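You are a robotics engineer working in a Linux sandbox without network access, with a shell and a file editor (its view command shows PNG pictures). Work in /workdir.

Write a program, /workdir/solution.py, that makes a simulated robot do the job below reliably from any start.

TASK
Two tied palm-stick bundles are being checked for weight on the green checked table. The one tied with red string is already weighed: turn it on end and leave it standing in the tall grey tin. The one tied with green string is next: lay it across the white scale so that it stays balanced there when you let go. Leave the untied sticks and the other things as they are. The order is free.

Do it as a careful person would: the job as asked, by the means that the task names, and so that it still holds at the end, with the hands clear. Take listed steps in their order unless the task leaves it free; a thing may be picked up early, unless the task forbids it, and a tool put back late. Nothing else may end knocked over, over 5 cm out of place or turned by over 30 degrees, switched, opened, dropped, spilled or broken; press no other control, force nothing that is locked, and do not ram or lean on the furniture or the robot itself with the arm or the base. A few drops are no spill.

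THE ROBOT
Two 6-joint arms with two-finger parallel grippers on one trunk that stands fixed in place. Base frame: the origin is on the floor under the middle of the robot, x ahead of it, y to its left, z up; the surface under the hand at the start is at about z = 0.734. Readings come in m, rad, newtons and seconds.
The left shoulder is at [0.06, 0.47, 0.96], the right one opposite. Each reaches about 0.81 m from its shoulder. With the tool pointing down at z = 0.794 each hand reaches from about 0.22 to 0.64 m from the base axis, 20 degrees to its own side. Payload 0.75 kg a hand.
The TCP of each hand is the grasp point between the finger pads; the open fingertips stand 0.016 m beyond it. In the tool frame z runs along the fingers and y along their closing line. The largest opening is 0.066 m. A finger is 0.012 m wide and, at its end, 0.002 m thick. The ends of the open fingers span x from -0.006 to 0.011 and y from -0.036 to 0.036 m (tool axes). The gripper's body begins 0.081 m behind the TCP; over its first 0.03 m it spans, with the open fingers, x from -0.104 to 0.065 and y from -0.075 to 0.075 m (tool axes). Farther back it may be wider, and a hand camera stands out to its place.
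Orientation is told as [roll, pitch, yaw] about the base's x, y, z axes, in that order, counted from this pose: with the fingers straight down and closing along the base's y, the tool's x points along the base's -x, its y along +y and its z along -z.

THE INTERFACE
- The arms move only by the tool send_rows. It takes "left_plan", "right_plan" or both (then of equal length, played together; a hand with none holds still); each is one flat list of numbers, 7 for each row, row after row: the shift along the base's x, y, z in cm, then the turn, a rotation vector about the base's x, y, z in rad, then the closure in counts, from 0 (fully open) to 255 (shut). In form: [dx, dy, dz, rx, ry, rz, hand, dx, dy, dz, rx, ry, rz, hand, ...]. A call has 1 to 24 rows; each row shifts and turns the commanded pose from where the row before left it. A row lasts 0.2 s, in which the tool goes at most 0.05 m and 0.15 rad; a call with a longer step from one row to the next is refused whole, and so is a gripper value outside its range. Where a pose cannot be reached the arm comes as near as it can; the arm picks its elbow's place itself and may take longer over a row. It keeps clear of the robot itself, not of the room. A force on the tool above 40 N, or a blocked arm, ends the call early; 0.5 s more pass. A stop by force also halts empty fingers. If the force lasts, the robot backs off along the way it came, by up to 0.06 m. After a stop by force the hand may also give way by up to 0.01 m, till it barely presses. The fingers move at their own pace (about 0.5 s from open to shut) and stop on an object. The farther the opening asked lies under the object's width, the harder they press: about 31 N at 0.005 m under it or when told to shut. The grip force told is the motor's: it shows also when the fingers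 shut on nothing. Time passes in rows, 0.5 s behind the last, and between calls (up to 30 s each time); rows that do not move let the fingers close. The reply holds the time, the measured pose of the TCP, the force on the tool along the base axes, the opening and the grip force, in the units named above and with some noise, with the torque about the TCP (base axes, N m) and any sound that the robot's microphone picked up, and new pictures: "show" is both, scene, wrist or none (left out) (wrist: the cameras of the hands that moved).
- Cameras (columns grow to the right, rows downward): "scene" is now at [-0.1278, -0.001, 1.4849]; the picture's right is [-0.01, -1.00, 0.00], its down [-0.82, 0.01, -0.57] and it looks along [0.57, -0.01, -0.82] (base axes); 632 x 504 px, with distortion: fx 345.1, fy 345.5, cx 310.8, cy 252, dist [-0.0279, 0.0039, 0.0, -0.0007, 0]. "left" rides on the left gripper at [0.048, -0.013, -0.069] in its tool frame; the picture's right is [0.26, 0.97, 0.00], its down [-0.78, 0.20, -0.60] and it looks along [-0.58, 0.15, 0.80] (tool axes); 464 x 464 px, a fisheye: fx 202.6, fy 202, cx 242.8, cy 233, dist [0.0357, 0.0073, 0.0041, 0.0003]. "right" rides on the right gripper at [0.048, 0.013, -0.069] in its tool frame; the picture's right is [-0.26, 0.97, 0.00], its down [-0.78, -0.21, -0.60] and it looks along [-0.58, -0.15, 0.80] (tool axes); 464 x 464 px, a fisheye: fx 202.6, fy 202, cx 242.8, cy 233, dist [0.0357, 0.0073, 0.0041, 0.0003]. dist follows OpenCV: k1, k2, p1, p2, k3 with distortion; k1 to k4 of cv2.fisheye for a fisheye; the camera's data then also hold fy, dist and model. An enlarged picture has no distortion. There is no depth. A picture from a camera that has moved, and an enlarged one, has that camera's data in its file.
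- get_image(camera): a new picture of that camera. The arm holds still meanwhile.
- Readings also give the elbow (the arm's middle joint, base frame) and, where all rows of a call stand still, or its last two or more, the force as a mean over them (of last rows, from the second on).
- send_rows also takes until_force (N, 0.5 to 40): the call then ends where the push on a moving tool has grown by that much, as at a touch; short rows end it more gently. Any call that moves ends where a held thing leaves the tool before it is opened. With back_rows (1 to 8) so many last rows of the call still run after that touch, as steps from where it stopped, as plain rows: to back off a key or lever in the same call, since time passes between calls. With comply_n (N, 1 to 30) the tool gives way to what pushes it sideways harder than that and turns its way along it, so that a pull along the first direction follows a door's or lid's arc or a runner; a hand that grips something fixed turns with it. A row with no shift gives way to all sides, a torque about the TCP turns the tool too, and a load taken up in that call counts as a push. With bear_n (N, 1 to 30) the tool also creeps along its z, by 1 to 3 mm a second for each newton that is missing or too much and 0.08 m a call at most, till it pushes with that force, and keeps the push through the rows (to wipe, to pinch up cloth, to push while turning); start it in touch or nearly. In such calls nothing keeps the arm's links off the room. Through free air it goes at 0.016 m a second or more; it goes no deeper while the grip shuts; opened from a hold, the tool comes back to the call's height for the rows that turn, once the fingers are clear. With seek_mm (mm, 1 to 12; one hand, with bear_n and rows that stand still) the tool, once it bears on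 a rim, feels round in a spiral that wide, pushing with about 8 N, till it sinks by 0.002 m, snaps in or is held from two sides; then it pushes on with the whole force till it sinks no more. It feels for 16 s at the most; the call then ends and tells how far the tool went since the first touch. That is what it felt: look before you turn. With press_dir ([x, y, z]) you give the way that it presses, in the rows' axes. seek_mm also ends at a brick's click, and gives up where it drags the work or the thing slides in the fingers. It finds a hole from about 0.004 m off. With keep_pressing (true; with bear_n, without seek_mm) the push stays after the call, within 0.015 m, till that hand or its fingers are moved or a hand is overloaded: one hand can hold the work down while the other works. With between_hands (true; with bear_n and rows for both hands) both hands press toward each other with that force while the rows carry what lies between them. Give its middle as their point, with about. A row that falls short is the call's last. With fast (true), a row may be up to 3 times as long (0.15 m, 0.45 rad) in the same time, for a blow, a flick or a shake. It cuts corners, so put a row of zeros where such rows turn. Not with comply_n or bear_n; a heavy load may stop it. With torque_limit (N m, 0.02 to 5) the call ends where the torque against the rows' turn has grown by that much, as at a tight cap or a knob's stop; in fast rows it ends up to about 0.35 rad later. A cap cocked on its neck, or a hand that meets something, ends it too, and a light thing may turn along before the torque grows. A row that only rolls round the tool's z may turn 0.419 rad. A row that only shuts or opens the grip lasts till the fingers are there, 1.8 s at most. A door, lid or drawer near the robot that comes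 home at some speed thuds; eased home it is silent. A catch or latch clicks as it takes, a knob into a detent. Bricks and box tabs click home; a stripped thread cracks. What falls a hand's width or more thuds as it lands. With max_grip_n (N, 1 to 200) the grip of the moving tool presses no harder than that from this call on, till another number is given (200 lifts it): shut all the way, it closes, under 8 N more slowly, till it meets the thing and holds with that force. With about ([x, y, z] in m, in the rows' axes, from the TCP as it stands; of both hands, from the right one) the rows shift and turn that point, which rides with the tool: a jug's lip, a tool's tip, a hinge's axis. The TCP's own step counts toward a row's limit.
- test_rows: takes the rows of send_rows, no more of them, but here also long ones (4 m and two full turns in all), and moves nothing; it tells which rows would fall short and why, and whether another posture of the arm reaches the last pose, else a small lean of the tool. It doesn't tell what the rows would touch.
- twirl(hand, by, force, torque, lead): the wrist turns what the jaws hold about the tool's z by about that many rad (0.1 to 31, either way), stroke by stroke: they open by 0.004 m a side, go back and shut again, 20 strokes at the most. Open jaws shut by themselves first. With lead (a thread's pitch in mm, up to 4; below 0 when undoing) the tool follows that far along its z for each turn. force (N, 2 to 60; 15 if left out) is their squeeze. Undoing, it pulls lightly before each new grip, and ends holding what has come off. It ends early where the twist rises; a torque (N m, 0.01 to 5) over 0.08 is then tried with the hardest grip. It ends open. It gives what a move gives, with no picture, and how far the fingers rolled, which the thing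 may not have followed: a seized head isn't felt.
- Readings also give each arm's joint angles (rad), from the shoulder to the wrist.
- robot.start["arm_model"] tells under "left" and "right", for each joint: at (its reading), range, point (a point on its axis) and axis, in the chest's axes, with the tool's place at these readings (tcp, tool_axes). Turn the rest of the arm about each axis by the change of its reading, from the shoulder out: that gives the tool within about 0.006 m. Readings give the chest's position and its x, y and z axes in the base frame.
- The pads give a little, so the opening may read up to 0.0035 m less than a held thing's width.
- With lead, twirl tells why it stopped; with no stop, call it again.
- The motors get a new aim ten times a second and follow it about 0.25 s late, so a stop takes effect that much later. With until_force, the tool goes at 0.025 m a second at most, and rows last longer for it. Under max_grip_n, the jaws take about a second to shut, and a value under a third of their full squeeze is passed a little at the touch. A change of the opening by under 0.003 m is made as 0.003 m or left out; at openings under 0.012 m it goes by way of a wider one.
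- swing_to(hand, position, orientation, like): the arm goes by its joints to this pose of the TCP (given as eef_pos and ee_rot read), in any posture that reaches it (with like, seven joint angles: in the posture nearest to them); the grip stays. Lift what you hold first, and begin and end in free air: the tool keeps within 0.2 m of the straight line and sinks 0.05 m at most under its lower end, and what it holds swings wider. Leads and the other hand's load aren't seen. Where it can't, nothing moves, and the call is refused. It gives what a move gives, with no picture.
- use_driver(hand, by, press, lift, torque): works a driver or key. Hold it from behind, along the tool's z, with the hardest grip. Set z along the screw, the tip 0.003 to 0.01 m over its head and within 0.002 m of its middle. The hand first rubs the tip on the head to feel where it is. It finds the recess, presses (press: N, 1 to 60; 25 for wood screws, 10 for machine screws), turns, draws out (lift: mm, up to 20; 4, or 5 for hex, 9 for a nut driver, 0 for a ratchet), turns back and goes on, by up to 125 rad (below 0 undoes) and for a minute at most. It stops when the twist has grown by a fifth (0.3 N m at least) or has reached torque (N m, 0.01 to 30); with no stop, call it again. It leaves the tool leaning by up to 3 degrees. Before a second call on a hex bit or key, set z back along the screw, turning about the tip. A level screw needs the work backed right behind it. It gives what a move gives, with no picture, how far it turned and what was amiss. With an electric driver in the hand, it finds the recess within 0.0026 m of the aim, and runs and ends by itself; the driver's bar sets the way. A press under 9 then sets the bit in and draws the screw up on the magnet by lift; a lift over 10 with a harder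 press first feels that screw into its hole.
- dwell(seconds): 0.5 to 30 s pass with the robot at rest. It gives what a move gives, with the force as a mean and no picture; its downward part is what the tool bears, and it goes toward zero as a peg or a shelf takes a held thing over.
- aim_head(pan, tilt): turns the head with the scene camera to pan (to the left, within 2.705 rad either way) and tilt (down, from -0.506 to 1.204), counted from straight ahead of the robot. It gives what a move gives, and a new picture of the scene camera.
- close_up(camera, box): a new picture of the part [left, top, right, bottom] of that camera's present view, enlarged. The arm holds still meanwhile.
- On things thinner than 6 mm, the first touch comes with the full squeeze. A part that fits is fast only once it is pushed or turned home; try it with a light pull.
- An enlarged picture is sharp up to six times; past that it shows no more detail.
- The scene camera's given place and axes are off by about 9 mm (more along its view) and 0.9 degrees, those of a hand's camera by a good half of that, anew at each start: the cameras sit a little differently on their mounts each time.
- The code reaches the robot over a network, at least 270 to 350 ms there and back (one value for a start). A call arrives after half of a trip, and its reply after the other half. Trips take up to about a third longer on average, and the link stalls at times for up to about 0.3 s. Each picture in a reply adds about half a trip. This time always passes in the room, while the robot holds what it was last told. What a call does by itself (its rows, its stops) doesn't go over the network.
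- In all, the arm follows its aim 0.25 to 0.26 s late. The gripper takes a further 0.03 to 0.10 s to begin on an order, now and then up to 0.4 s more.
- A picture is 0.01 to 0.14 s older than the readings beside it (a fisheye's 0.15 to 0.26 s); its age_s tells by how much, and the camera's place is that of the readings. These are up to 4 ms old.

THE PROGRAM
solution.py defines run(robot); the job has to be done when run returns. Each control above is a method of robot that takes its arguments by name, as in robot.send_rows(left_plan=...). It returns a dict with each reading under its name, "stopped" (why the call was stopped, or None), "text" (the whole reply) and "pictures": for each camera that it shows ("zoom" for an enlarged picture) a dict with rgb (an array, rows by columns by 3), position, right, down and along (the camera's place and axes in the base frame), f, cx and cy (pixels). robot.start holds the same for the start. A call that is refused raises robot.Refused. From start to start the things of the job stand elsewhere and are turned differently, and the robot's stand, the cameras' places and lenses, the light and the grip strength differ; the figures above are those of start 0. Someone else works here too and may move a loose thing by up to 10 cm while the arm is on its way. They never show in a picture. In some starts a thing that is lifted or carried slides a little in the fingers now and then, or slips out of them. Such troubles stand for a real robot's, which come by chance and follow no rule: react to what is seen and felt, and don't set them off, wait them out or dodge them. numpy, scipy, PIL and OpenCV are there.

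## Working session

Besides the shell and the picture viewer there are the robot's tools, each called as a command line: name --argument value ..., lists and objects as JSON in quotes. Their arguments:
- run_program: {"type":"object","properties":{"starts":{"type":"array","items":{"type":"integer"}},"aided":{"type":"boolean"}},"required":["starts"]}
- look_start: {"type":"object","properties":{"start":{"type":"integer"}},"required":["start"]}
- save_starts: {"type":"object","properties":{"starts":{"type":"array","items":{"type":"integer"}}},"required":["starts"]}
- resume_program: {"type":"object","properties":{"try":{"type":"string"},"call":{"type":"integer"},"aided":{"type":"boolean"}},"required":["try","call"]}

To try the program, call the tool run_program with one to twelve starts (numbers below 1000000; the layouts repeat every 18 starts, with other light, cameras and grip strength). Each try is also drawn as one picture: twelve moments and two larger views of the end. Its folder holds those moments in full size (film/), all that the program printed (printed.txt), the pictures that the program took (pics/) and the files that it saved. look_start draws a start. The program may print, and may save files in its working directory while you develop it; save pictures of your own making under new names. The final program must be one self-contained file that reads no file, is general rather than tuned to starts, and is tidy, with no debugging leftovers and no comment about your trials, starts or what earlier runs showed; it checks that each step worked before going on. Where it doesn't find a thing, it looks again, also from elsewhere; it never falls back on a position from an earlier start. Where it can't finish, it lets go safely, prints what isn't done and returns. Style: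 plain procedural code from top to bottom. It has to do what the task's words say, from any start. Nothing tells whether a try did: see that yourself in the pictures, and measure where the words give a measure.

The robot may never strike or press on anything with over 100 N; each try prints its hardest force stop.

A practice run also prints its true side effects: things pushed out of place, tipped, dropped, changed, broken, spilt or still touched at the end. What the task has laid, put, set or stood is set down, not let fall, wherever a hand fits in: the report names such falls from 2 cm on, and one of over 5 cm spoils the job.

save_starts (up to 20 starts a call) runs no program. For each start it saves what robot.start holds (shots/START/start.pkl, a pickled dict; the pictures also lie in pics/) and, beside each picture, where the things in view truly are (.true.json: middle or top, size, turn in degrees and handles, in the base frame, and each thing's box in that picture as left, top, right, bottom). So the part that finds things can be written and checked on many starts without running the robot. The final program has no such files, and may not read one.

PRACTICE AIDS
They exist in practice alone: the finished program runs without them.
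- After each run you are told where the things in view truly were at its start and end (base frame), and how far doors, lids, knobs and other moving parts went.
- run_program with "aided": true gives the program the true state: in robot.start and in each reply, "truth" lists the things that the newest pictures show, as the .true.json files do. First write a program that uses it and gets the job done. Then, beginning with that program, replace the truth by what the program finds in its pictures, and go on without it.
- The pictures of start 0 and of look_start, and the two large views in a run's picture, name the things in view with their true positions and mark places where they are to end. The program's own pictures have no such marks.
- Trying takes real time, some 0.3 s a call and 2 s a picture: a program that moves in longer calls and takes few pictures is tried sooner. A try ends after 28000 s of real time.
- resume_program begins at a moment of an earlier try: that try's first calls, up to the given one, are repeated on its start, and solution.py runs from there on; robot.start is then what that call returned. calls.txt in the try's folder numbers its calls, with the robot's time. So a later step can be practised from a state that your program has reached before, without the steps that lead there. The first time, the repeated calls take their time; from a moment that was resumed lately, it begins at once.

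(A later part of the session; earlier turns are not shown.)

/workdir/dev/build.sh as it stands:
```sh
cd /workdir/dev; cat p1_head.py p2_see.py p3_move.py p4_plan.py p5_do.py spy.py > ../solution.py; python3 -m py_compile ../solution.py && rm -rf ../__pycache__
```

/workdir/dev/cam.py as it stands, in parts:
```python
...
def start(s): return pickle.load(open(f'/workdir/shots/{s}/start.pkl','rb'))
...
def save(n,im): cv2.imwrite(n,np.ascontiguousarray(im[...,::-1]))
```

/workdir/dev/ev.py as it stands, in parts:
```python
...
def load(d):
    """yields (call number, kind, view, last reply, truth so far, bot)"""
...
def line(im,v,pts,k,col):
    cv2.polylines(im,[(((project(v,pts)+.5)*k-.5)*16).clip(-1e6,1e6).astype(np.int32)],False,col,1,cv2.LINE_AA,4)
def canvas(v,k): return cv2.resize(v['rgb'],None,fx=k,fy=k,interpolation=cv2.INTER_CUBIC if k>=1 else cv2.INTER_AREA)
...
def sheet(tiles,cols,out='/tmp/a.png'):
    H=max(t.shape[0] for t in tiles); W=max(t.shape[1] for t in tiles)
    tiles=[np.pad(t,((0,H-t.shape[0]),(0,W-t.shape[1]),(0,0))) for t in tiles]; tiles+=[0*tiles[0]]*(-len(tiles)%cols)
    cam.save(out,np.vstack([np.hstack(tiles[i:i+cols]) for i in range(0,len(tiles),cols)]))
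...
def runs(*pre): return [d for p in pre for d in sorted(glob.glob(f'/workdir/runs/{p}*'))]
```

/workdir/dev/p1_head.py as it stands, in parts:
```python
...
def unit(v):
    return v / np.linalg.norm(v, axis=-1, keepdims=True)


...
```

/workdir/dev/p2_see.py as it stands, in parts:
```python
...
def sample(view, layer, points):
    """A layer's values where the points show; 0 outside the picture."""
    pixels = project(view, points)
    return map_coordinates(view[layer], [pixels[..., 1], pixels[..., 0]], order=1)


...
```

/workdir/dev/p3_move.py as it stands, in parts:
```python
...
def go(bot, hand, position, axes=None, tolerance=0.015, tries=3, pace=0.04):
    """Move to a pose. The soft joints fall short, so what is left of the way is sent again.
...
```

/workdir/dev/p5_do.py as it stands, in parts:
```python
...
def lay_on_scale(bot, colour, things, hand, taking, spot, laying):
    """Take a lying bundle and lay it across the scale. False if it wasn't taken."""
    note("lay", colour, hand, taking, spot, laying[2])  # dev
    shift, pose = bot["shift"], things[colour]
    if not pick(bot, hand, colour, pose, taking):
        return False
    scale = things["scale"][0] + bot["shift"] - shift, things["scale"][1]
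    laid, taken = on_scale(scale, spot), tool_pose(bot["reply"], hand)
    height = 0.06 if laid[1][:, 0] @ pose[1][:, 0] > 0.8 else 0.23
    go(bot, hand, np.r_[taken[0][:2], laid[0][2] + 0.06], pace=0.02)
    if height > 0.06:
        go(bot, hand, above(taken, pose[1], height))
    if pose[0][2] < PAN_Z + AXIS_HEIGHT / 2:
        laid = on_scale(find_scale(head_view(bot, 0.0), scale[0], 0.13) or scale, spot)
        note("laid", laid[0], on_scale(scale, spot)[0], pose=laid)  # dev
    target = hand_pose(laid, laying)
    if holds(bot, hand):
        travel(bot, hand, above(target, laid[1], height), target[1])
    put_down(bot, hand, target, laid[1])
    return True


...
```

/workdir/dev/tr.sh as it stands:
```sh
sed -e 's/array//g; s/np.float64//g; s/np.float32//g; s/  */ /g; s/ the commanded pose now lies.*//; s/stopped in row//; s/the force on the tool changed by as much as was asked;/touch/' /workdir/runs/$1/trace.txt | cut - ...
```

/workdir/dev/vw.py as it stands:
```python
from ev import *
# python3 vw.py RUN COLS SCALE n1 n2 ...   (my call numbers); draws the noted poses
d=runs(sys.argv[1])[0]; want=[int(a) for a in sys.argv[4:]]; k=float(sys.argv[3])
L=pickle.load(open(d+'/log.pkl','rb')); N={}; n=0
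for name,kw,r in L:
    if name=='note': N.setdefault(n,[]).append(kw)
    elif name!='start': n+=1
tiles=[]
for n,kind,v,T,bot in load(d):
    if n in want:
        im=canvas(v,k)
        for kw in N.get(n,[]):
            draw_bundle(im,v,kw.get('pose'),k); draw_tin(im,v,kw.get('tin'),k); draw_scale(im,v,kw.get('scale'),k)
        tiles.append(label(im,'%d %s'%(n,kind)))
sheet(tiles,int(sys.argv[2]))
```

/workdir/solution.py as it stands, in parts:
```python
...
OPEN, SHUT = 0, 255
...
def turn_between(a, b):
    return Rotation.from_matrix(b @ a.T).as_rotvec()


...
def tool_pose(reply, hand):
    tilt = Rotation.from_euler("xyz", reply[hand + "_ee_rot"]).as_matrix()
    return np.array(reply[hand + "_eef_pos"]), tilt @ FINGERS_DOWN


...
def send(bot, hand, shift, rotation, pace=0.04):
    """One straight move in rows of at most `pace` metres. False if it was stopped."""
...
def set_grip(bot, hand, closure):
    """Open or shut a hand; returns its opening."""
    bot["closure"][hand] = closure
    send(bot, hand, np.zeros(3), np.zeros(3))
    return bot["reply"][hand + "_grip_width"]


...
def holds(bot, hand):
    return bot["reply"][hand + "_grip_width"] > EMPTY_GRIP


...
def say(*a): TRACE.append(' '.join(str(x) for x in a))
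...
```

```bash
cd /workdir/dev; sh tr.sh 015_start6126 170 | sed -n '/^#15 sight/,/^#31 survey/p' | head -16; python3 - <<'E'
import pickle,numpy as np
L=pickle.load(open('/workdir/runs/015_start6126/log.pkl','rb'));n=0
for name,kw,r in L:
    if name in('note','start'): continue
    n+=1
    if 19<=n<=24: print(n,r['right_eef_pos'],r['right_ee_rot'],r['right_grip_width'],r['right_gripper_force'],[l for l in r['text'].split('\n') if 'sound' in l or 'thud' in l])
E
ls /workdir/runs/015_start6126/film
```

```text
#15 sight (([ 0.566, -0.045, 0.776]), (5.8))
#15 drift [-0.017 0.005 0. ] 0.566
 #16 right t 30.0 to [ 0.566 -0.046 0.793] err [-2 -4 -5] F [-17 -15 5] w 0.066 q [ 0.74 0.99 0.97 -0.24 0.7 -2.32]
 #17 right t 31.1 to [ 0.566 -0.046 0.793] err [3 0 1] F [-19 -18 3] w 0.066 q [ 0.74 1. 0.93 -0.23 0.72 -2.32]
 #18 right t 34.3 to [ 0.566 -0.046 0.781] err [4 1 4] F [-16 -16 10] w 0.066 q [ 0.74 1.02 0.92 -0.24 0.7 -2.32]
 #19 right t 37.6 to [ 0.566 -0.046 0.781] err [5 2 4] F [-15 -15 8] w 0.066 q [ 0.74 1.02 0.91 -0.24 0.71 -2.32]
#20 gripped 0.0524 [0.2423 0.0006 0.0059]
 #21 right t 41.4 to [ 0.571 -0.044 0.835] err [ -8 -7 -45] F [ 1 1 -11] w 0.0524 q [ 0.74 1.01 0.9 -0.21 0.8 -2.35]
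 #22 right t 42.8 to [ 0.571 -0.044 0.835] err [ 4 5 17] F [-9 -8 -6] w 0.0524 q [ 0.74 1. 0.72 -0.18 0.96 -2.4 ]
 #23 STOPPED  1 (right hand): the held thing left the tool; the commanded pose is now the measured one
 #23 right t 44.7 to [ 0.571 -0.044 0.835] err [-1 -2 -7] F [ 0 -1 0] w 0.0 q [ 0.74 0.99 0.82 -0.2 0.88 -2.39]
 #25 right t 47.8 to [ 0.552 -0.055 0.873] err [ 1 0 -17] F [21 18 -4] w 0.066 q [ 0.75 0.88 0.94 -0.2 0.9 -2.38]
 #26 right t 49.0 to [ 0.552 -0.055 0.873] err [-2 -2 -5] F [ 0 2 -9] w 0.066 q [ 0.75 0.85 0.93 -0.2 0.94 -2.38]
 #27 right t 50.5 to [ 0.509 -0.055 0.98 ] err [5 6 6] F [ 2 1 -7] w 0.066 q [ 0.81 0.7 0.83 -0.19 1.2 -2.38]
 #28 right t 52.9 to [ 0.24 -0.048 1.1 ] err [ 0 6 11] [ 0. -1.5 0.1] F [ 1 6 -5] w 0.066 q [ 1.34 0.17 1.26 -0.4 1.44 -1.89]
 #29 right t 55.4 to [ 0.24 -0.33 1.1 ] err [-3 -2 19] [ 1.9 -0.6 0.1] F [5 7 5] w 0.066 q [ 0.97 -0.65 2. -0.35 1.5 -2.19]
19 [0.5704, -0.0441, 0.785] [-0.211, 0.492, -3.133] 0.066 0.1 []
20 [0.5709, -0.0436, 0.7851] [-0.216, 0.492, -3.135] 0.0524 33.2 []
21 [0.5626, -0.0502, 0.7903] [-0.168, 0.44, -3.112] 0.0524 33.4 []
22 [0.575, -0.0383, 0.8516] [-0.185, 0.459, -3.119] 0.0524 32.6 []
23 [0.5699, -0.0455, 0.8278] [-0.173, 0.454, -3.108] 0.0 23.6 ['heard: thud']
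24 [0.5699, -0.0455, 0.8278] [-0.173, 0.454, -3.108] 0.066 0.0 []
00_0s.png
01_17s.png
02_43s.png
03_57s.png
04_75s.png
05_95s.png
06_114s.png
07_136s.png
08_164s.png
09_196s.png
10_240s.png
11_269s.png
```

```bash
cd /workdir/dev; python3 - <<'E'
def sub(f,a,b):
    s=open(f).read(); assert s.count(a)==1,(f,a,s.count(a)); open(f,'w').write(s.replace(a,b))
sub('p5_do.py','''go(bot, hand, np.r_[taken[0][:2], laid[0][2] + 0.06], pace=0.02)''','''go(bot, hand, np.r_[taken[0][:2], laid[0][2] + 0.06], tries=2, pace=0.02)''')
E
sh build.sh
```

```text
(no output)
```

run_program --starts '[7147,9004,10010,11016,12025,13034,14040]'

```text
start 7147: the program ran to its end; ended at 183 s after 104 calls; force stops 0; side effects: none; picture: runs/016_start7147/film.png
truly, at the start (base frame, m): red-tied stick bundle middle [0.574, -0.1, 0.775], turned -90.0 degrees; tall stick tin middle [0.568, -0.29, 0.835], turned -133.0 degrees; tied stick bundle middle [0.526, 0.125, 0.759], turned -81.0 degrees; bundle scale pan top [0.538, -0.1, 0.758], turned -90.0 degrees; raffia tail middle [0.322, 0.049, 0.749]; raffia tail middle [0.328, 0.118, 0.743]; bundle scale tare button middle [0.434, -0.155, 0.759], slid to -0.0 (shut 0.0, open 0.002); raffia tail middle [0.418, 0.063, 0.748]; bundle scale middle [0.52, -0.1, 0.749], turned -90.0 degrees
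truly, at the end (base frame, m): red-tied stick bundle middle [0.522, -0.294, 0.979], turned -88.0 degrees; tall stick tin middle [0.568, -0.29, 0.835], turned -133.0 degrees; tied stick bundle middle [0.524, -0.067, 0.775], turned -96.0 degrees; bundle scale pan top [0.537, -0.099, 0.758], turned -90.0 degrees; palm stick middle [0.479, 0.344, 0.753], turned -77.0 degrees; palm stick middle [0.479, 0.349, 0.75], turned -95.0 degrees; palm stick middle [0.468, 0.362, 0.745], turned -76.0 degrees; palm stick middle [0.471, 0.365, 0.749], turned -72.0 degrees; palm stick middle [0.477, 0.308, 0.752], turned -81.0 degrees; palm stick middle [0.481, 0.316, 0.754], turned -80.0 degrees; palm stick middle [0.483, 0.328, 0.754], turned -77.0 degrees; palm stick middle [0.474, 0.327, 0.747], turned -78.0 degrees; palm stick middle [0.484, 0.35, 0.748], turned -75.0 degrees; palm stick middle [0.476, 0.313, 0.751], turned -82.0 degrees; palm stick middle [0.488, 0.324, 0.751], turned -81.0 degrees; palm stick middle [0.487, 0.378, 0.746], turned -72.0 degrees
truly, parts that move: bundle scale tare button slides from 0 (shut) to 2 (open) mm: -0 at the start, -0 to -0 on the way, -0 at the end

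start 9004: the program ran to its end; ended at 214 s after 130 calls; force stops 0; side effects: none; picture: runs/016_start9004/film.png
truly, at the start (base frame, m): red-tied stick bundle middle [0.574, 0.05, 0.775], turned -90.0 degrees; tall stick tin middle [0.664, -0.153, 0.835], turned -66.0 degrees; tied stick bundle middle [0.526, 0.275, 0.759], turned -81.0 degrees; bundle scale pan top [0.538, 0.05, 0.758], turned -90.0 degrees; raffia tail middle [0.322, 0.199, 0.749]; bundle scale tare button middle [0.434, -0.005, 0.759], slid to -0.0 (shut 0.0, open 0.002); raffia tail middle [0.328, 0.268, 0.743]; raffia tail middle [0.418, 0.213, 0.748]
truly, at the end (base frame, m): red-tied stick bundle middle [0.618, -0.144, 0.978], turned -101.0 degrees; tall stick tin middle [0.664, -0.153, 0.835], turned -66.0 degrees; tied stick bundle middle [0.532, 0.067, 0.775], turned -96.0 degrees; bundle scale pan top [0.538, 0.05, 0.758], turned -90.0 degrees; palm stick middle [0.477, 0.458, 0.752], turned -81.0 degrees; palm stick middle [0.481, 0.466, 0.754], turned -80.0 degrees; palm stick middle [0.474, 0.445, 0.747], turned -81.0 degrees; palm stick middle [0.479, 0.494, 0.753], turned -77.0 degrees; palm stick middle [0.476, 0.463, 0.751], turned -82.0 degrees; palm stick middle [0.483, 0.478, 0.754], turned -77.0 degrees; palm stick middle [0.482, 0.456, 0.745], turned -82.0 degrees; palm stick middle [0.48, 0.464, 0.745], turned -80.0 degrees; palm stick middle [0.474, 0.477, 0.747], turned -78.0 degrees; palm stick middle [0.479, 0.499, 0.75], turned -95.0 degrees; palm stick middle [0.497, 0.457, 0.75], turned -83.0 degrees; palm stick middle [0.488, 0.474, 0.751], turned -81.0 degrees
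truly, parts that move: bundle scale tare button slides from 0 (shut) to 2 (open) mm: -0 at the start, -0 to -0 on the way, -0 at the end

start 10010: the program ran to its end; ended at 179 s after 108 calls; force stops 0; side effects: none; picture: runs/016_start10010/film.png
truly, at the start (base frame, m): red-tied stick bundle middle [0.574, -0.1, 0.775], turned -90.0 degrees; tall stick tin middle [0.485, -0.268, 0.835], turned -29.0 degrees; tied stick bundle middle [0.526, 0.125, 0.759], turned -81.0 degrees; bundle scale pan top [0.538, -0.1, 0.758], turned -90.0 degrees; raffia tail middle [0.322, 0.049, 0.749]; raffia tail middle [0.328, 0.118, 0.743]; raffia tail middle [0.418, 0.063, 0.748]; bundle scale tare button middle [0.434, -0.155, 0.759], slid to -0.0 (shut 0.0, open 0.002)
truly, at the end (base frame, m): red-tied stick bundle middle [0.439, -0.279, 0.979], turned -82.0 degrees; tall stick tin middle [0.485, -0.268, 0.835], turned -30.0 degrees; tied stick bundle middle [0.513, -0.077, 0.775], turned -96.0 degrees; bundle scale pan top [0.537, -0.099, 0.758], turned -90.0 degrees; palm stick middle [0.479, 0.344, 0.753], turned -77.0 degrees; palm stick middle [0.479, 0.349, 0.75], turned -95.0 degrees; palm stick middle [0.471, 0.365, 0.749], turned -72.0 degrees; palm stick middle [0.468, 0.362, 0.745], turned -76.0 degrees; palm stick middle [0.477, 0.308, 0.752], turned -81.0 degrees; palm stick middle [0.481, 0.316, 0.754], turned -80.0 degrees; palm stick middle [0.483, 0.328, 0.754], turned -77.0 degrees; palm stick middle [0.474, 0.327, 0.747], turned -78.0 degrees; palm stick middle [0.484, 0.35, 0.748], turned -75.0 degrees; palm stick middle [0.476, 0.313, 0.751], turned -82.0 degrees; palm stick middle [0.488, 0.324, 0.751],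 turned -81.0 degrees; palm stick middle [0.487, 0.378, 0.746], turned -72.0 degrees
truly, parts that move: bundle scale tare button slides from 0 (shut) to 2 (open) mm: -0 at the start, -0 to -0 on the way, -0 at the end

start 11016: the program ran to its end; ended at 176 s after 109 calls; force stops 0; side effects: none; picture: runs/016_start11016/film.png
truly, at the start (base frame, m): red-tied stick bundle middle [0.574, -0.05, 0.775], turned -90.0 degrees; tall stick tin middle [0.464, -0.268, 0.836], turned -98.0 degrees; tied stick bundle middle [0.526, 0.175, 0.759], turned -81.0 degrees; bundle scale pan top [0.538, -0.05, 0.758], turned -90.0 degrees; raffia tail middle [0.322, 0.099, 0.749]; raffia tail middle [0.328, 0.168, 0.743]; bundle scale tare button middle [0.434, -0.105, 0.759], slid to -0.0 (shut 0.0, open 0.002); raffia tail middle [0.418, 0.113, 0.748]
truly, at the end (base frame, m): red-tied stick bundle middle [0.418, -0.261, 0.982], turned -103.0 degrees; tall stick tin middle [0.464, -0.268, 0.836], turned -98.0 degrees; tied stick bundle middle [0.525, -0.026, 0.775], turned -87.0 degrees; bundle scale pan top [0.538, -0.049, 0.758], turned -90.0 degrees; palm stick middle [0.479, 0.394, 0.753], turned -77.0 degrees; palm stick middle [0.477, 0.358, 0.752], turned -81.0 degrees; palm stick middle [0.481, 0.366, 0.754], turned -80.0 degrees; palm stick middle [0.478, 0.399, 0.75], turned -95.0 degrees; palm stick middle [0.483, 0.378, 0.754], turned -77.0 degrees; palm stick middle [0.474, 0.377, 0.747], turned -78.0 degrees; palm stick middle [0.476, 0.363, 0.751], turned -82.0 degrees; palm stick middle [0.468, 0.412, 0.745], turned -76.0 degrees; palm stick middle [0.471, 0.415, 0.749], turned -72.0 degrees; palm stick middle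 [0.473, 0.345, 0.747], turned -81.0 degrees; palm stick middle [0.488, 0.374, 0.751], turned -81.0 degrees; palm stick middle [0.48, 0.364, 0.745], turned -80.0 degrees
truly, parts that move: bundle scale tare button slides from 0 (shut) to 2 (open) mm: -0 at the start, -0 to -0 on the way, -0 at the end

start 12025: the program ran to its end; ended at 207 s after 120 calls; force stops 0; side effects: none; picture: runs/016_start12025/film.png
truly, at the start (base frame, m): red-tied stick bundle middle [0.574, -0.1, 0.775], turned -90.0 degrees; tall stick tin middle [0.568, -0.29, 0.835], turned -133.0 degrees; tied stick bundle middle [0.526, 0.125, 0.759], turned -81.0 degrees; bundle scale pan top [0.538, -0.1, 0.758], turned -90.0 degrees; raffia tail middle [0.322, 0.049, 0.749]; bundle scale tare button middle [0.434, -0.155, 0.759], slid to -0.0 (shut 0.0, open 0.002); raffia tail middle [0.328, 0.118, 0.743]; raffia tail middle [0.418, 0.063, 0.748]; bundle scale middle [0.52, -0.1, 0.749], turned -90.0 degrees
truly, at the end (base frame, m): red-tied stick bundle middle [0.521, -0.291, 0.979], turned -93.0 degrees; tall stick tin middle [0.568, -0.29, 0.835], turned -133.0 degrees; tied stick bundle middle [0.518, -0.069, 0.775], turned -95.0 degrees; bundle scale pan top [0.538, -0.099, 0.758], turned -90.0 degrees; palm stick middle [0.479, 0.344, 0.753], turned -77.0 degrees; palm stick middle [0.479, 0.349, 0.75], turned -95.0 degrees; palm stick middle [0.468, 0.362, 0.745], turned -76.0 degrees; palm stick middle [0.471, 0.365, 0.749], turned -72.0 degrees; palm stick middle [0.477, 0.308, 0.752], turned -81.0 degrees; palm stick middle [0.481, 0.316, 0.754], turned -80.0 degrees; palm stick middle [0.483, 0.328, 0.754], turned -77.0 degrees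; palm stick middle [0.474, 0.327, 0.747], turned -78.0 degrees; palm stick middle [0.484, 0.35, 0.748], turned -75.0 degrees; palm stick middle [0.476, 0.313, 0.751], turned -82.0 degrees; palm stick middle [0.488, 0.324, 0.751], turned -81.0 degrees; palm stick middle [0.487, 0.378, 0.746], turned -72.0 degrees
truly, parts that move: bundle scale tare button slides from 0 (shut) to 2 (open) mm: -0 at the start, -0 to -0 on the way, -0 at the end

start 13034: the program ran to its end; ended at 180 s after 106 calls; force stops 0; side effects: none; picture: runs/016_start13034/film.png
truly, at the start (base frame, m): red-tied stick bundle middle [0.574, -0.1, 0.775], turned -90.0 degrees; tall stick tin middle [0.485, -0.268, 0.835], turned -29.0 degrees; tied stick bundle middle [0.526, 0.125, 0.759], turned -81.0 degrees; bundle scale pan top [0.538, -0.1, 0.758], turned -90.0 degrees; raffia tail middle [0.322, 0.049, 0.749]; raffia tail middle [0.328, 0.118, 0.743]; raffia tail middle [0.418, 0.063, 0.748]; bundle scale tare button middle [0.434, -0.155, 0.759], slid to -0.0 (shut 0.0, open 0.002)
truly, at the end (base frame, m): red-tied stick bundle middle [0.441, -0.276, 0.979], turned -100.0 degrees; tall stick tin middle [0.485, -0.268, 0.835], turned -29.0 degrees; tied stick bundle middle [0.516, -0.081, 0.775], turned -98.0 degrees; bundle scale pan top [0.538, -0.1, 0.758], turned -90.0 degrees; palm stick middle [0.479, 0.344, 0.753], turned -77.0 degrees; palm stick middle [0.479, 0.349, 0.75], turned -95.0 degrees; palm stick middle [0.471, 0.365, 0.749], turned -72.0 degrees; palm stick middle [0.468, 0.362, 0.745], turned -76.0 degrees; palm stick middle [0.477, 0.308, 0.752], turned -81.0 degrees; palm stick middle [0.481, 0.316, 0.754],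 turned -80.0 degrees; palm stick middle [0.483, 0.328, 0.754], turned -77.0 degrees; palm stick middle [0.474, 0.327, 0.747], turned -78.0 degrees; palm stick middle [0.484, 0.35, 0.748], turned -75.0 degrees; palm stick middle [0.476, 0.313, 0.751], turned -82.0 degrees; palm stick middle [0.488, 0.324, 0.751], turned -81.0 degrees; palm stick middle [0.487, 0.378, 0.746], turned -72.0 degrees
truly, parts that move: bundle scale tare button slides from 0 (shut) to 2 (open) mm: -0 at the start, -0 to -0 on the way, -0 at the end

start 14040: the program ran to its end; ended at 186 s after 109 calls; force stops 0; side effects: none; picture: runs/016_start14040/film.png
truly, at the start (base frame, m): red-tied stick bundle middle [0.574, -0.05, 0.775], turned -90.0 degrees; tall stick tin middle [0.464, -0.268, 0.836], turned -98.0 degrees; tied stick bundle middle [0.526, 0.175, 0.759], turned -81.0 degrees; bundle scale pan top [0.538, -0.05, 0.758], turned -90.0 degrees; raffia tail middle [0.322, 0.099, 0.749]; bundle scale tare button middle [0.434, -0.105, 0.759], slid to -0.0 (shut 0.0, open 0.002); raffia tail middle [0.328, 0.168, 0.743]; raffia tail middle [0.418, 0.113, 0.748]; bundle scale middle [0.52, -0.05, 0.749], turned -90.0 degrees
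truly, at the end (base frame, m): red-tied stick bundle middle [0.415, -0.26, 0.978], turned -98.0 degrees; tall stick tin middle [0.464, -0.268, 0.836], turned -98.0 degrees; tied stick bundle middle [0.526, -0.027, 0.775], turned -88.0 degrees; bundle scale pan top [0.538, -0.05, 0.758], turned -90.0 degrees; palm stick middle [0.479, 0.394, 0.753], turned -77.0 degrees; palm stick middle [0.477, 0.358, 0.752], turned -81.0 degrees; palm stick middle [0.481, 0.366, 0.754], turned -80.0 degrees; palm stick middle [0.479, 0.399, 0.75], turned -95.0 degrees; palm stick middle [0.483, 0.378, 0.754], turned -77.0 degrees; palm stick middle [0.474, 0.377, 0.747], turned -78.0 degrees; palm stick middle [0.476, 0.363, 0.751], turned -82.0 degrees; palm stick middle [0.468, 0.412, 0.745], turned -76.0 degrees; palm stick middle [0.471, 0.415, 0.749], turned -72.0 degrees; palm stick middle [0.474, 0.345, 0.747], turned -81.0 degrees; palm stick middle [0.488, 0.374, 0.751], turned -81.0 degrees; palm stick middle [0.48, 0.364, 0.745], turned -80.0 degrees
truly, parts that move: bundle scale tare button slides from 0 (shut) to 2 (open) mm: -0 at the start, -0 to -0 on the way, -0 at the end
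```

```bash
cd /workdir/dev; for d in ../runs/016*; do echo -n "$(basename $d): "; grep -E "STOPPED|None" $d/trace.txt | grep -v survey | cut -c1-60 | tr '\n' ';'; echo; done
cat > slip.py <<'E'


MODES = {}
_travel = travel
STATE = {'done': False}
def drop(bot, hand):
    STATE['done'] = True
    say('   DROP', hand, tool_pose(bot['reply'], hand)[0])
    set_grip(bot, hand, 40); set_grip(bot, hand, SHUT)
def travel(bot, hand, position, axes):
    tin = [t for t in bot['robot'].start['truth'] if t['name'] == 'tall stick tin'][0]['centre']
    mode = min(MODES.items(), key=lambda kv: np.hypot(kv[0][0] - tin[0], kv[0][1] - tin[1]))[1]
    if not STATE['done'] and bot['closure'][hand] == SHUT and holds(bot, hand):
        kind = 'turn' if position[2] > 1.1 else 'green' if hand == 'left' else 'relay'
        if kind == mode[0]:
            here, now = tool_pose(bot['reply'], hand)
            send(bot, hand, mode[1] * (position - here), mode[1] * turn_between(now, axes))
            drop(bot, hand)
            return False
    return _travel(bot, hand, position, axes)
E
cat > modes.py <<'E'
MODES.update({(0.548,-0.252):('turn',0.15),(0.583,-0.23):('turn',0.5),(0.679,-0.257):('turn',0.8),(0.542,-0.221):('turn',1.0),(0.516,-0.222):('green',0.45),(0.59,-0.316):('green',0.25)})
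E
sh build.sh; cat slip.py modes.py >> ../solution.py; python3 -m py_compile ../solution.py; rm -rf ../__pycache__
```

```text
016_start10010: 
016_start11016: 
016_start12025: 
016_start13034: 
016_start14040: 
016_start7147: 
016_start9004: #70 tin None 0.56;#72 tin None 0.5;#90 tin None 0.44;
```

run_program --starts '[31,26,34,23,32,33]' --aided true

```text
start 31: the program ran to its end; ended at 407 s after 246 calls; force stops 0; side effects: none; picture: runs/017_start31/film.png
truly, at the start (base frame, m): red-tied stick bundle middle [0.574, -0.05, 0.775], turned -90.0 degrees; tall stick tin middle [0.548, -0.252, 0.835], turned -70.0 degrees; tied stick bundle middle [0.526, 0.175, 0.759], turned -81.0 degrees; bundle scale pan top [0.538, -0.05, 0.758], turned -90.0 degrees; raffia tail middle [0.322, 0.099, 0.749]; raffia tail middle [0.328, 0.168, 0.743]; raffia tail middle [0.418, 0.113, 0.748]; bundle scale tare button middle [0.434, -0.105, 0.759], slid to -0.0 (shut 0.0, open 0.002)
truly, at the end (base frame, m): red-tied stick bundle middle [0.5, -0.246, 0.978], turned -96.0 degrees; tall stick tin middle [0.548, -0.252, 0.835], turned -71.0 degrees; tied stick bundle middle [0.524, -0.035, 0.775], turned -92.0 degrees; bundle scale pan top [0.538, -0.049, 0.758], turned -90.0 degrees; palm stick middle [0.479, 0.394, 0.753], turned -77.0 degrees; palm stick middle [0.477, 0.358, 0.752], turned -81.0 degrees; palm stick middle [0.479, 0.399, 0.75], turned -96.0 degrees; palm stick middle [0.481, 0.366, 0.754], turned -80.0 degrees; palm stick middle [0.483, 0.378, 0.754], turned -77.0 degrees; palm stick middle [0.468, 0.412, 0.745], turned -76.0 degrees; palm stick middle [0.471, 0.415, 0.749], turned -72.0 degrees; palm stick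 middle [0.474, 0.377, 0.747], turned -78.0 degrees; palm stick middle [0.476, 0.363, 0.751], turned -82.0 degrees; palm stick middle [0.488, 0.374, 0.75], turned -81.0 degrees; palm stick middle [0.474, 0.345, 0.747], turned -81.0 degrees; palm stick middle [0.484, 0.4, 0.748], turned -75.0 degrees
truly, parts that move: bundle scale tare button slides from 0 (shut) to 2 (open) mm: -0 at the start, -0 to -0 on the way, -0 at the end

start 26: the program ran to its end; ended at 286 s after 169 calls; force stops 0; side effects: none; picture: runs/017_start26/film.png
truly, at the start (base frame, m): red-tied stick bundle middle [0.574, -0.05, 0.775], turned -90.0 degrees; tall stick tin middle [0.583, -0.23, 0.835], turned 151.0 degrees; tied stick bundle middle [0.526, 0.175, 0.759], turned -81.0 degrees; bundle scale pan top [0.538, -0.05, 0.758], turned -90.0 degrees; raffia tail middle [0.322, 0.099, 0.749]; raffia tail middle [0.328, 0.168, 0.743]; raffia tail middle [0.418, 0.113, 0.748]; bundle scale tare button middle [0.434, -0.105, 0.759], slid to -0.0 (shut 0.0, open 0.002); bundle scale middle [0.52, -0.05, 0.749], turned -90.0 degrees
truly, at the end (base frame, m): red-tied stick bundle middle [0.536, -0.225, 0.979], turned -97.0 degrees; tall stick tin middle [0.583, -0.23, 0.835], turned 151.0 degrees; tied stick bundle middle [0.513, -0.032, 0.775], turned -90.0 degrees; bundle scale pan top [0.538, -0.05, 0.758], turned -90.0 degrees; palm stick middle [0.479, 0.394, 0.753], turned -77.0 degrees; palm stick middle [0.477, 0.358, 0.752], turned -81.0 degrees; palm stick middle [0.481, 0.366, 0.754], turned -80.0 degrees; palm stick middle [0.479, 0.399, 0.75], turned -95.0 degrees; palm stick middle [0.483, 0.378, 0.754], turned -77.0 degrees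; palm stick middle [0.468, 0.412, 0.745], turned -76.0 degrees; palm stick middle [0.471, 0.415, 0.749], turned -72.0 degrees; palm stick middle [0.474, 0.377, 0.747], turned -78.0 degrees; palm stick middle [0.476, 0.363, 0.751], turned -82.0 degrees; palm stick middle [0.488, 0.374, 0.75], turned -81.0 degrees; palm stick middle [0.474, 0.345, 0.747], turned -81.0 degrees; palm stick middle [0.48, 0.364, 0.745], turned -80.0 degrees
truly, parts that move: bundle scale tare button slides from 0 (shut) to 2 (open) mm: -0 at the start, -0 to -0 on the way, -0 at the end

start 34: the program ran to its end; ended at 501 s after 294 calls; force stops 0; side effects: bundle was dropped, not set down; picture: runs/017_start34/film.png
truly, at the start (base frame, m): red-tied stick bundle middle [0.574, -0.05, 0.775], turned -90.0 degrees; tall stick tin middle [0.679, -0.257, 0.835], turned 67.0 degrees; tied stick bundle middle [0.526, 0.175, 0.759], turned -81.0 degrees; bundle scale pan top [0.538, -0.05, 0.758], turned -90.0 degrees; raffia tail middle [0.322, 0.099, 0.749]; raffia tail middle [0.328, 0.168, 0.743]; bundle scale tare button middle [0.434, -0.105, 0.759], slid to -0.0 (shut 0.0, open 0.002); raffia tail middle [0.418, 0.113, 0.748]; bundle scale middle [0.52, -0.05, 0.749], turned -90.0 degrees
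truly, at the end (base frame, m): red-tied stick bundle middle [0.732, -0.094, 0.758], turned -62.0 degrees; tall stick tin middle [0.679, -0.257, 0.835], turned 67.0 degrees; tied stick bundle middle [0.526, 0.175, 0.759], turned -81.0 degrees; bundle scale pan top [0.532, -0.049, 0.758], turned -91.0 degrees; palm stick middle [0.479, 0.394, 0.753], turned -77.0 degrees; palm stick middle [0.477, 0.358, 0.752], turned -81.0 degrees; palm stick middle [0.481, 0.366, 0.754], turned -80.0 degrees; palm stick middle [0.478, 0.399, 0.75], turned -95.0 degrees; palm stick middle [0.483, 0.378, 0.754], turned -77.0 degrees; palm stick middle [0.468, 0.412, 0.745], turned -76.0 degrees; palm stick middle [0.471, 0.415, 0.749], turned -72.0 degrees; palm stick middle [0.474, 0.377, 0.747], turned -78.0 degrees; palm stick middle [0.476, 0.363, 0.751], turned -82.0 degrees; palm stick middle [0.488, 0.374, 0.751], turned -81.0 degrees; palm stick middle [0.473, 0.345, 0.747], turned -81.0 degrees; palm stick middle [0.48, 0.364, 0.745], turned -80.0 degrees
truly, parts that move: bundle scale tare button slides from 0 (shut) to 2 (open) mm: -0 at the start, -0 to -0 on the way, -0 at the end
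Not done: the red-tied bundle is not seen standing in the tin.
Not done: the green-tied bundle is not seen balanced on the scale.

start 23: the program ran to its end; ended at 202 s after 121 calls; force stops 0; side effects: none; picture: runs/017_start23/film.png
truly, at the start (base frame, m): red-tied stick bundle middle [0.574, -0.05, 0.775], turned -90.0 degrees; tall stick tin middle [0.542, -0.221, 0.835], turned 78.0 degrees; tied stick bundle middle [0.526, 0.175, 0.759], turned -81.0 degrees; bundle scale pan top [0.538, -0.05, 0.758], turned -90.0 degrees; raffia tail middle [0.322, 0.099, 0.749]; raffia tail middle [0.328, 0.168, 0.743]; raffia tail middle [0.418, 0.113, 0.748]; bundle scale tare button middle [0.434, -0.105, 0.759], slid to -0.0 (shut 0.0, open 0.002)
truly, at the end (base frame, m): red-tied stick bundle middle [0.502, -0.195, 0.978], turned -125.0 degrees; tall stick tin middle [0.542, -0.221, 0.835], turned 78.0 degrees; tied stick bundle middle [0.52, -0.043, 0.775], turned -95.0 degrees; bundle scale pan top [0.537, -0.05, 0.758], turned -90.0 degrees; palm stick middle [0.479, 0.394, 0.753], turned -77.0 degrees; palm stick middle [0.477, 0.358, 0.752], turned -81.0 degrees; palm stick middle [0.479, 0.399, 0.75], turned -95.0 degrees; palm stick middle [0.481, 0.366, 0.754], turned -80.0 degrees; palm stick middle [0.483, 0.378, 0.754], turned -77.0 degrees; palm stick middle [0.468, 0.412, 0.745], turned -76.0 degrees; palm stick middle [0.471, 0.415, 0.749], turned -72.0 degrees; palm stick middle [0.474, 0.377, 0.747], turned -78.0 degrees; palm stick middle [0.476, 0.363, 0.751], turned -82.0 degrees; palm stick middle [0.488, 0.374, 0.751], turned -81.0 degrees; palm stick middle [0.474, 0.345, 0.747], turned -81.0 degrees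; palm stick middle [0.484, 0.4, 0.748], turned -75.0 degrees
truly, parts that move: bundle scale tare button slides from 0 (shut) to 2 (open) mm: -0 at the start, -0 to -0 on the way, -0 at the end

start 32: the program ran to its end; ended at 255 s after 148 calls; force stops 0; side effects: none; picture: runs/017_start32/film.png
truly, at the start (base frame, m): red-tied stick bundle middle [0.574, -0.05, 0.775], turned -90.0 degrees; tall stick tin middle [0.516, -0.222, 0.835], turned -58.0 degrees; tied stick bundle middle [0.526, 0.175, 0.759], turned -81.0 degrees; bundle scale pan top [0.538, -0.05, 0.758], turned -90.0 degrees; raffia tail middle [0.322, 0.099, 0.749]; raffia tail middle [0.328, 0.168, 0.743]; bundle scale tare button middle [0.434, -0.105, 0.759], slid to -0.0 (shut 0.0, open 0.002); raffia tail middle [0.418, 0.113, 0.748]; bundle scale middle [0.52, -0.05, 0.749], turned -90.0 degrees
truly, at the end (base frame, m): red-tied stick bundle middle [0.47, -0.212, 0.978], turned -101.0 degrees; tall stick tin middle [0.516, -0.222, 0.835], turned -58.0 degrees; tied stick bundle middle [0.525, -0.033, 0.775], turned -95.0 degrees; bundle scale pan top [0.538, -0.05, 0.758], turned -90.0 degrees; palm stick middle [0.479, 0.394, 0.753], turned -77.0 degrees; palm stick middle [0.477, 0.358, 0.752], turned -81.0 degrees; palm stick middle [0.481, 0.366, 0.754], turned -80.0 degrees; palm stick middle [0.478, 0.399, 0.75], turned -95.0 degrees; palm stick middle [0.483, 0.378, 0.754], turned -77.0 degrees; palm stick middle [0.474, 0.377, 0.747], turned -78.0 degrees; palm stick middle [0.476, 0.363, 0.751], turned -82.0 degrees; palm stick middle [0.468, 0.412, 0.745], turned -76.0 degrees; palm stick middle [0.471, 0.415, 0.749], turned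 -72.0 degrees; palm stick middle [0.473, 0.345, 0.747], turned -81.0 degrees; palm stick middle [0.488, 0.374, 0.75], turned -81.0 degrees; palm stick middle [0.48, 0.364, 0.745], turned -80.0 degrees
truly, parts that move: bundle scale tare button slides from 0 (shut) to 2 (open) mm: -0 at the start, -0 to -0 on the way, -0 at the end

start 33: the program ran to its end; ended at 208 s after 128 calls; force stops 0; side effects: none; picture: runs/017_start33/film.png
truly, at the start (base frame, m): red-tied stick bundle middle [0.574, -0.1, 0.775], turned -90.0 degrees; tall stick tin middle [0.59, -0.316, 0.836], turned 66.0 degrees; tied stick bundle middle [0.501, 0.082, 0.759], turned -91.0 degrees; bundle scale pan top [0.538, -0.1, 0.758], turned -90.0 degrees; raffia tail middle [0.305, 0.109, 0.743]; raffia tail middle [0.294, 0.054, 0.738]; raffia tail middle [0.384, 0.04, 0.748]; bundle scale tare button middle [0.434, -0.155, 0.759], slid to -0.0 (shut 0.0, open 0.002)
truly, at the end (base frame, m): red-tied stick bundle middle [0.548, -0.323, 0.985], turned -94.0 degrees; tall stick tin middle [0.589, -0.316, 0.836], turned 66.0 degrees; tied stick bundle middle [0.531, -0.084, 0.775], turned -90.0 degrees; bundle scale pan top [0.538, -0.1, 0.758], turned -90.0 degrees; palm stick middle [0.479, 0.344, 0.753], turned -77.0 degrees; palm stick middle [0.479, 0.349, 0.75], turned -95.0 degrees; palm stick middle [0.468, 0.362, 0.745], turned -76.0 degrees; palm stick middle [0.471, 0.365, 0.749], turned -72.0 degrees; palm stick middle [0.481, 0.316, 0.754], turned -80.0 degrees; palm stick middle [0.477, 0.308, 0.752], turned -81.0 degrees; palm stick middle [0.483, 0.328, 0.754], turned -77.0 degrees; palm stick middle [0.474, 0.327, 0.747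], turned -78.0 degrees; palm stick middle [0.484, 0.35, 0.748], turned -75.0 degrees; palm stick middle [0.476, 0.313, 0.751], turned -82.0 degrees; palm stick middle [0.487, 0.378, 0.746], turned -72.0 degrees; palm stick middle [0.474, 0.388, 0.742], turned -69.0 degrees
truly, parts that move: bundle scale tare button slides from 0 (shut) to 2 (open) mm: -0 at the start, -0 to -0 on the way, -0 at the end
```

```bash
cd /workdir/dev; for s in 31 26 34 23 32 33; do echo "== $s"; sh tr.sh 017_start$s 200 | sed -n '/DROP/,$p' | grep -E "DROP|survey|lay |stand|None|STOP|gripped" | sed -e 's/ s((.*) t\[[^]]*\]//; s/ s\(True\|False\).*//' | cut -c1-105 | head -14; done
```

```text
== 31
 DROP right [ 0.4354 -0.07 1.0283]
#67 held 0.0 None
#68 tin None 0.56
#74 survey head r(([ 0.182, -0.061, 0.775]), -2) g(([0.297, 0.121, 0.757]), 10)
#74 stand [ 0.23 -0.1046 0.0034]
#85 gripped 0.0508 [0.2317 0.0022 0.0001]
#87 held 0.15 None
#102 survey head r(([ 0.187, -0.063, 0.775]), 0) g(([0.302, 0.119, 0.757]), 10)
#102 stand [ 0.231 -0.0573 0.0063]
#113 gripped 0.0508 [0.234 0.001 0.0003]
#115 held 0.15 None
#131 survey head r(([ 0.185, -0.067, 0.775]), 3) g(([0.3 , 0.122, 0.757]), 10)
#131 lay red right [0.27 0.4887 0.1343] [-0.0455 -0.0054 0.0084] 0.1343000126639646
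#145 gripped 0.0565 [0.2695 0.0043 0.004 ]
== 26
 DROP right [ 0.465 -0.0925 1.1187]
#53 held 0.0 None
#60 survey head r(([ 0.326, -0.004, 0.775]), -15) g(([0.307, 0.118, 0.757]), 10)
#60 lay red right [0.2467 0.4887 0.1381] [-0.0451 -0.005 0.0074] 0.13811383134898172
#71 gripped 0.0535 [0.251 0.0024 0.0045]
#87 survey head r(([ 0.239, -0.048, 0.775]), 0) g(([0.298, 0.126, 0.757]), 10)
#87 stand [0.2503 0.1382 0.0734]
#98 gripped 0.054 [0.2513 0.0015 0.0024]
#124 survey head rNone g(([0.307, 0.125, 0.757]), 9)
#124 lay green left [ 0.248 0.4466 -0.0735] [-0.0048 0.0051 -0.0018] -0.4967415549860495
#137 survey head rNone g(([0.276, 0.122, 0.757]), 10)
#137 lay green left [ 0.2498 0.3749 -0.0613] [-0.0036 0.0041 -0.0024] -0.4145283676549685
#149 gripped 0.0509 [0.2488 0.0026 0.0023]
#169 survey head rNone g(([ 0.246, -0.059, 0.775]), 3)
== 34
 DROP right [ 0.5563 -0.1518 1.1947]
#69 held 0.0 None
#70 tin None 0.4
#77 survey head r(([ 0.552, -0.22 , 0.757]), 30) g(([0.294, 0.111, 0.757]), 9)
#77 lay red right [ 0.237 0.4887 -0.1546] [-0.0435 -0.0034 0.0034] -0.15457754528190945
#108 survey head r(([ 0.552, -0.22 , 0.757]), 28) g(([0.297, 0.11 , 0.757]), 9)
#108 lay red right [ 0.237 0.4887 -0.1393] [-0.0435 -0.0033 0.0034] -0.13926804696430853
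#138 survey head r(([ 0.544, -0.224, 0.757]), 30) g(([0.291, 0.108, 0.757]), 9)
#138 lay red right [ 0.237 0.4887 -0.166 ] [-0.0428 -0.0027 0.0022] -0.1659878205432679
#170 survey head r(([ 0.538, -0.224, 0.757]), 28) g(([0.292, 0.106, 0.757]), 9)
#170 lay red right [ 0.237 0.4887 -0.1563] [-0.0425 -0.0024 0.0017] -0.15627474772322814
#201 survey head r(([ 0.528, -0.223, 0.757]), 28) g(([0.291, 0.108, 0.757]), 9)
#201 lay red right [ 0.237 0.4887 -0.1622] [-0.0428 -0.0027 0.0022] -0.1621726204045805
#232 survey head r(([ 0.524, -0.225, 0.757]), 28) g(([0.291, 0.108, 0.757]), 9)
== 23
 DROP right [ 0.4635 -0.1454 1.2629]
#92 survey head rNone g(([0.29 , 0.11 , 0.757]), 10)
#92 lay green left [ 0.248 0.4384 -0.0779] [-0.0049 0.0055 -0.001 ] -0.5264699996441796
#103 gripped 0.0511 [ 0.2492 -0.0012 0.0028]
#121 survey head rNone g(([ 0.257, -0.054, 0.775]), -2)
== 32
 DROP left [0.5134 0.089 0.8561]
#117 survey head rNone g(([0.266, 0.066, 0.757]), 7)
#117 lay green left [ 0.2494 0.3928 -0.0642] [-0.0039 0.0043 -0.0024] -0.43412397751390835
#129 gripped 0.0506 [ 0.2495 -0.0019 0.0017]
#148 survey head rNone g(([ 0.268, -0.022, 0.775]), -4)
== 33
 DROP left [0.4874 0.0349 0.8454]
#98 survey head rNone g(([0.247, 0.012, 0.757]), 4)
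#98 lay green right [0.2406 0.4887 0.1658] [0. 0. 0.] 0.1657895962411977
#110 gripped 0.0504 [0.2393 0.0028 0.0042]
#128 survey head rNone g(([ 0.289, -0.116, 0.775]), 2)
```

```bash
cd /workdir/dev; sh tr.sh 017_start31 150 | sed -n '/^#74 stand/,/^#87 held/p' | grep -v "right t" ; sh tr.sh 017_start31 150 | grep -A2 '^#87 held'; python3 vw.py 017_start31 4 0.8 79 81 87 115; cp /tmp/a.png /tmp/b.png;  sh tr.sh 017_start23 150 | sed -n '/DROP/,/survey/p' | grep -E "held|TRUE red|tin \[" | grep -v "TRUE tall" | head -12
```

```text
#74 stand [ 0.23 -0.1046 0.0034]
#77 sight (([ 0.416, -0.064, 0.775]), (-3.1))
#77 drift [0.004 0.003 0. ] 0.553
#79 sight (([ 0.417, -0.066, 0.775]), (-3.0))
#79 drift [0.006 0.001 0. ] 0.552
#81 sight (([ 0.417, -0.068, 0.776]), (-3.0))
#81 drift [ 0.005 -0.001 0. ] 0.551
#85 gripped 0.0508 [0.2317 0.0022 0.0001]
 TRUE red-tied stick bundle [0.417, -0.071, 0.774] -92.0 0 [0.754, 0.794]
#87 held 0.15 None
#87 held 0.15 None
 TRUE red-tied stick bundle [0.402, -0.082, 0.864] -95.0 22 [0.756, 0.972]
 TRUE tall stick tin [0.548, -0.252, 0.835] -70.0 0 [0.74, 0.93]
#71 held 0.59 s 0.261 pitch 8.1 yaw 0.2
 TRUE red-tied stick bundle [0.462, -0.136, 1.216] -98.0 95 [0.974, 1.459]
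#71 tin [ 0.5384 -0.2389 0.9302] 1.0
#76 held 0.78 s 0.269 pitch 7.6 yaw 0.3
 TRUE red-tied stick bundle [0.497, -0.228, 1.166] -101.0 97 [0.923, 1.409]
#76 tin [ 0.5475 -0.2362 0.9307] 1.0
#78 tin [ 0.5506 -0.236 0.9314] 1.0
 TRUE red-tied stick bundle [0.519, -0.222, 1.108] -100.0 96 [0.865, 1.351]
#80 tin [ 0.5488 -0.2332 0.9342] 1.0
 TRUE red-tied stick bundle [0.523, -0.226, 1.03] -101.0 96 [0.787, 1.274]
#82 tin [ 0.5652 -0.2231 0.9182] 0.94
 TRUE red-tied stick bundle [0.507, -0.225, 0.995] -101.0 104 [0.755, 1.235]
```

View /tmp/b.png

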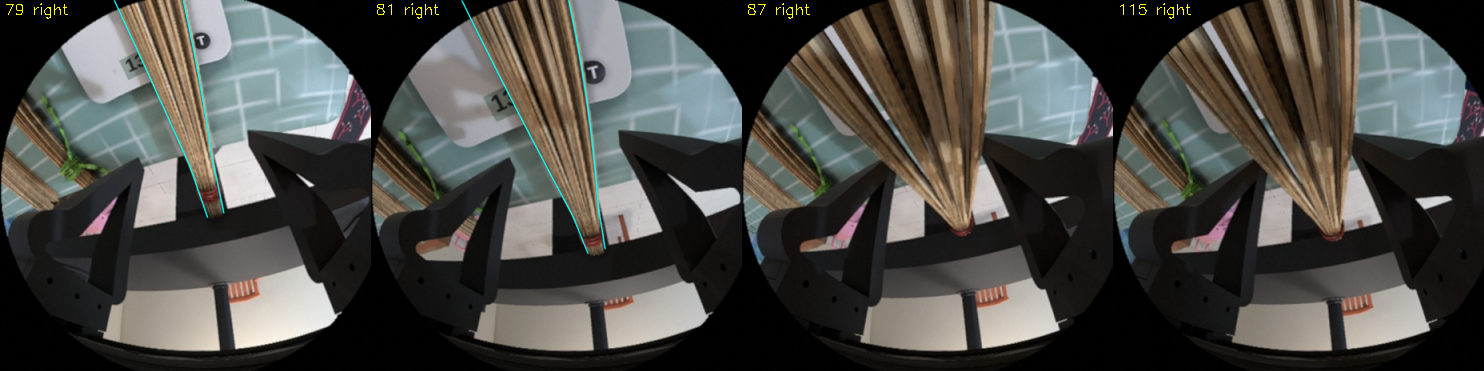

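```bash
cd /workdir/runs/017_start31; ls film; sed -n '85,88p;114,116p' calls.txt; python3 -c "
from PIL import Image
import glob
f=sorted(glob.glob('film/*.png')); print(Image.open(f[0]).size)
ims=[Image.open(x) for x in (f[4],f[5])]
W,H=ims[0].size; o=Image.new('RGB',(2*W,H))
for i,m in enumerate(ims): o.paste(m,(i*W,0))
o.save('/tmp/a.png')"
```

```text
00_0s.png
01_23s.png
02_55s.png
03_76s.png
04_97s.png
05_123s.png
06_164s.png
07_203s.png
08_244s.png
09_301s.png
10_372s.png
11_407s.png
85 143.2 s send_rows
86 145.2 s send_rows
87 145.6 s get_image
88 147.3 s send_rows
114 193.0 s send_rows
115 193.4 s get_image
116 195.1 s send_rows
(640, 400)
```

View /tmp/a.png

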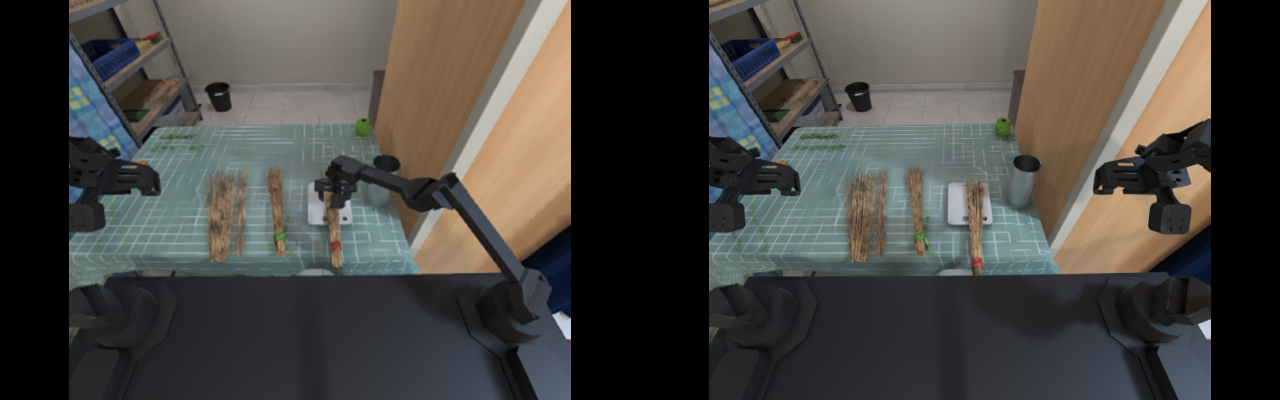

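```bash
cd /workdir/dev; cat > t20.py <<'E'
from ev import *
xs=np.arange(0.1,0.3,0.003); zs=np.arange(0.72,1.0,0.003)
S=np.zeros((len(xs),len(zs))); C=S*0; ex=[]
ys=np.r_[np.arange(-0.35,-0.15,0.02),np.arange(0.15,0.35,0.02)]
P=np.stack(np.meshgrid(xs,zs,ys,indexing='ij'),-1)[...,[0,2,1]]
for d in runs('014_start23','014_start32','017_start31','016_start11016'):
    for n,kind,v,T,bot in load(d):
        if kind!='scene' and tool_pose(bot['reply'],kind)[0][2]<1.05 and tool_pose(bot['reply'],kind)[1][2,2]<-0.9:
            ray=P-v['position']; nrm=unit(np.cross(ray,Y)); nrm*=np.sign(nrm[...,2:])
            a,b=sample(v,'light',P-0.006*nrm),sample(v,'light',P+0.006*nrm)
            S+=np.tanh(a-b).mean(-1); C+=1
            if '017' in d and n in (77,81): ex.append(v)
S/=C
for sg in (1,-1):
    i,j=np.unravel_index((sg*S).argmax(),S.shape); print(sg,xs[i],zs[j],S[i,j])
tiles=[]
for v in ex:
    im=canvas(v,1.5)
    for (x,z),c in (((0.17,0.89),(255,0,0)),((0.17,0.8),(0,255,0)),((0.2,0.8),(0,128,255))):
        line(im,v,np.array([[x,y,z] for y in np.arange(-.5,.5,.02)]),1.5,c)
    tiles.append(im)
h=cv2.resize(cv2.applyColorMap(np.uint8(np.clip(128+300*S.T[::-1],0,255)),cv2.COLORMAP_JET)[...,::-1],(500,696)); tiles.append(h)
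sheet(tiles,3)
E
python3 t20.py
```

```text
1 0.17500000000000007 0.759 0.18762291088420488
-1 0.14800000000000005 0.8130000000000001 -0.049220190215729584
```

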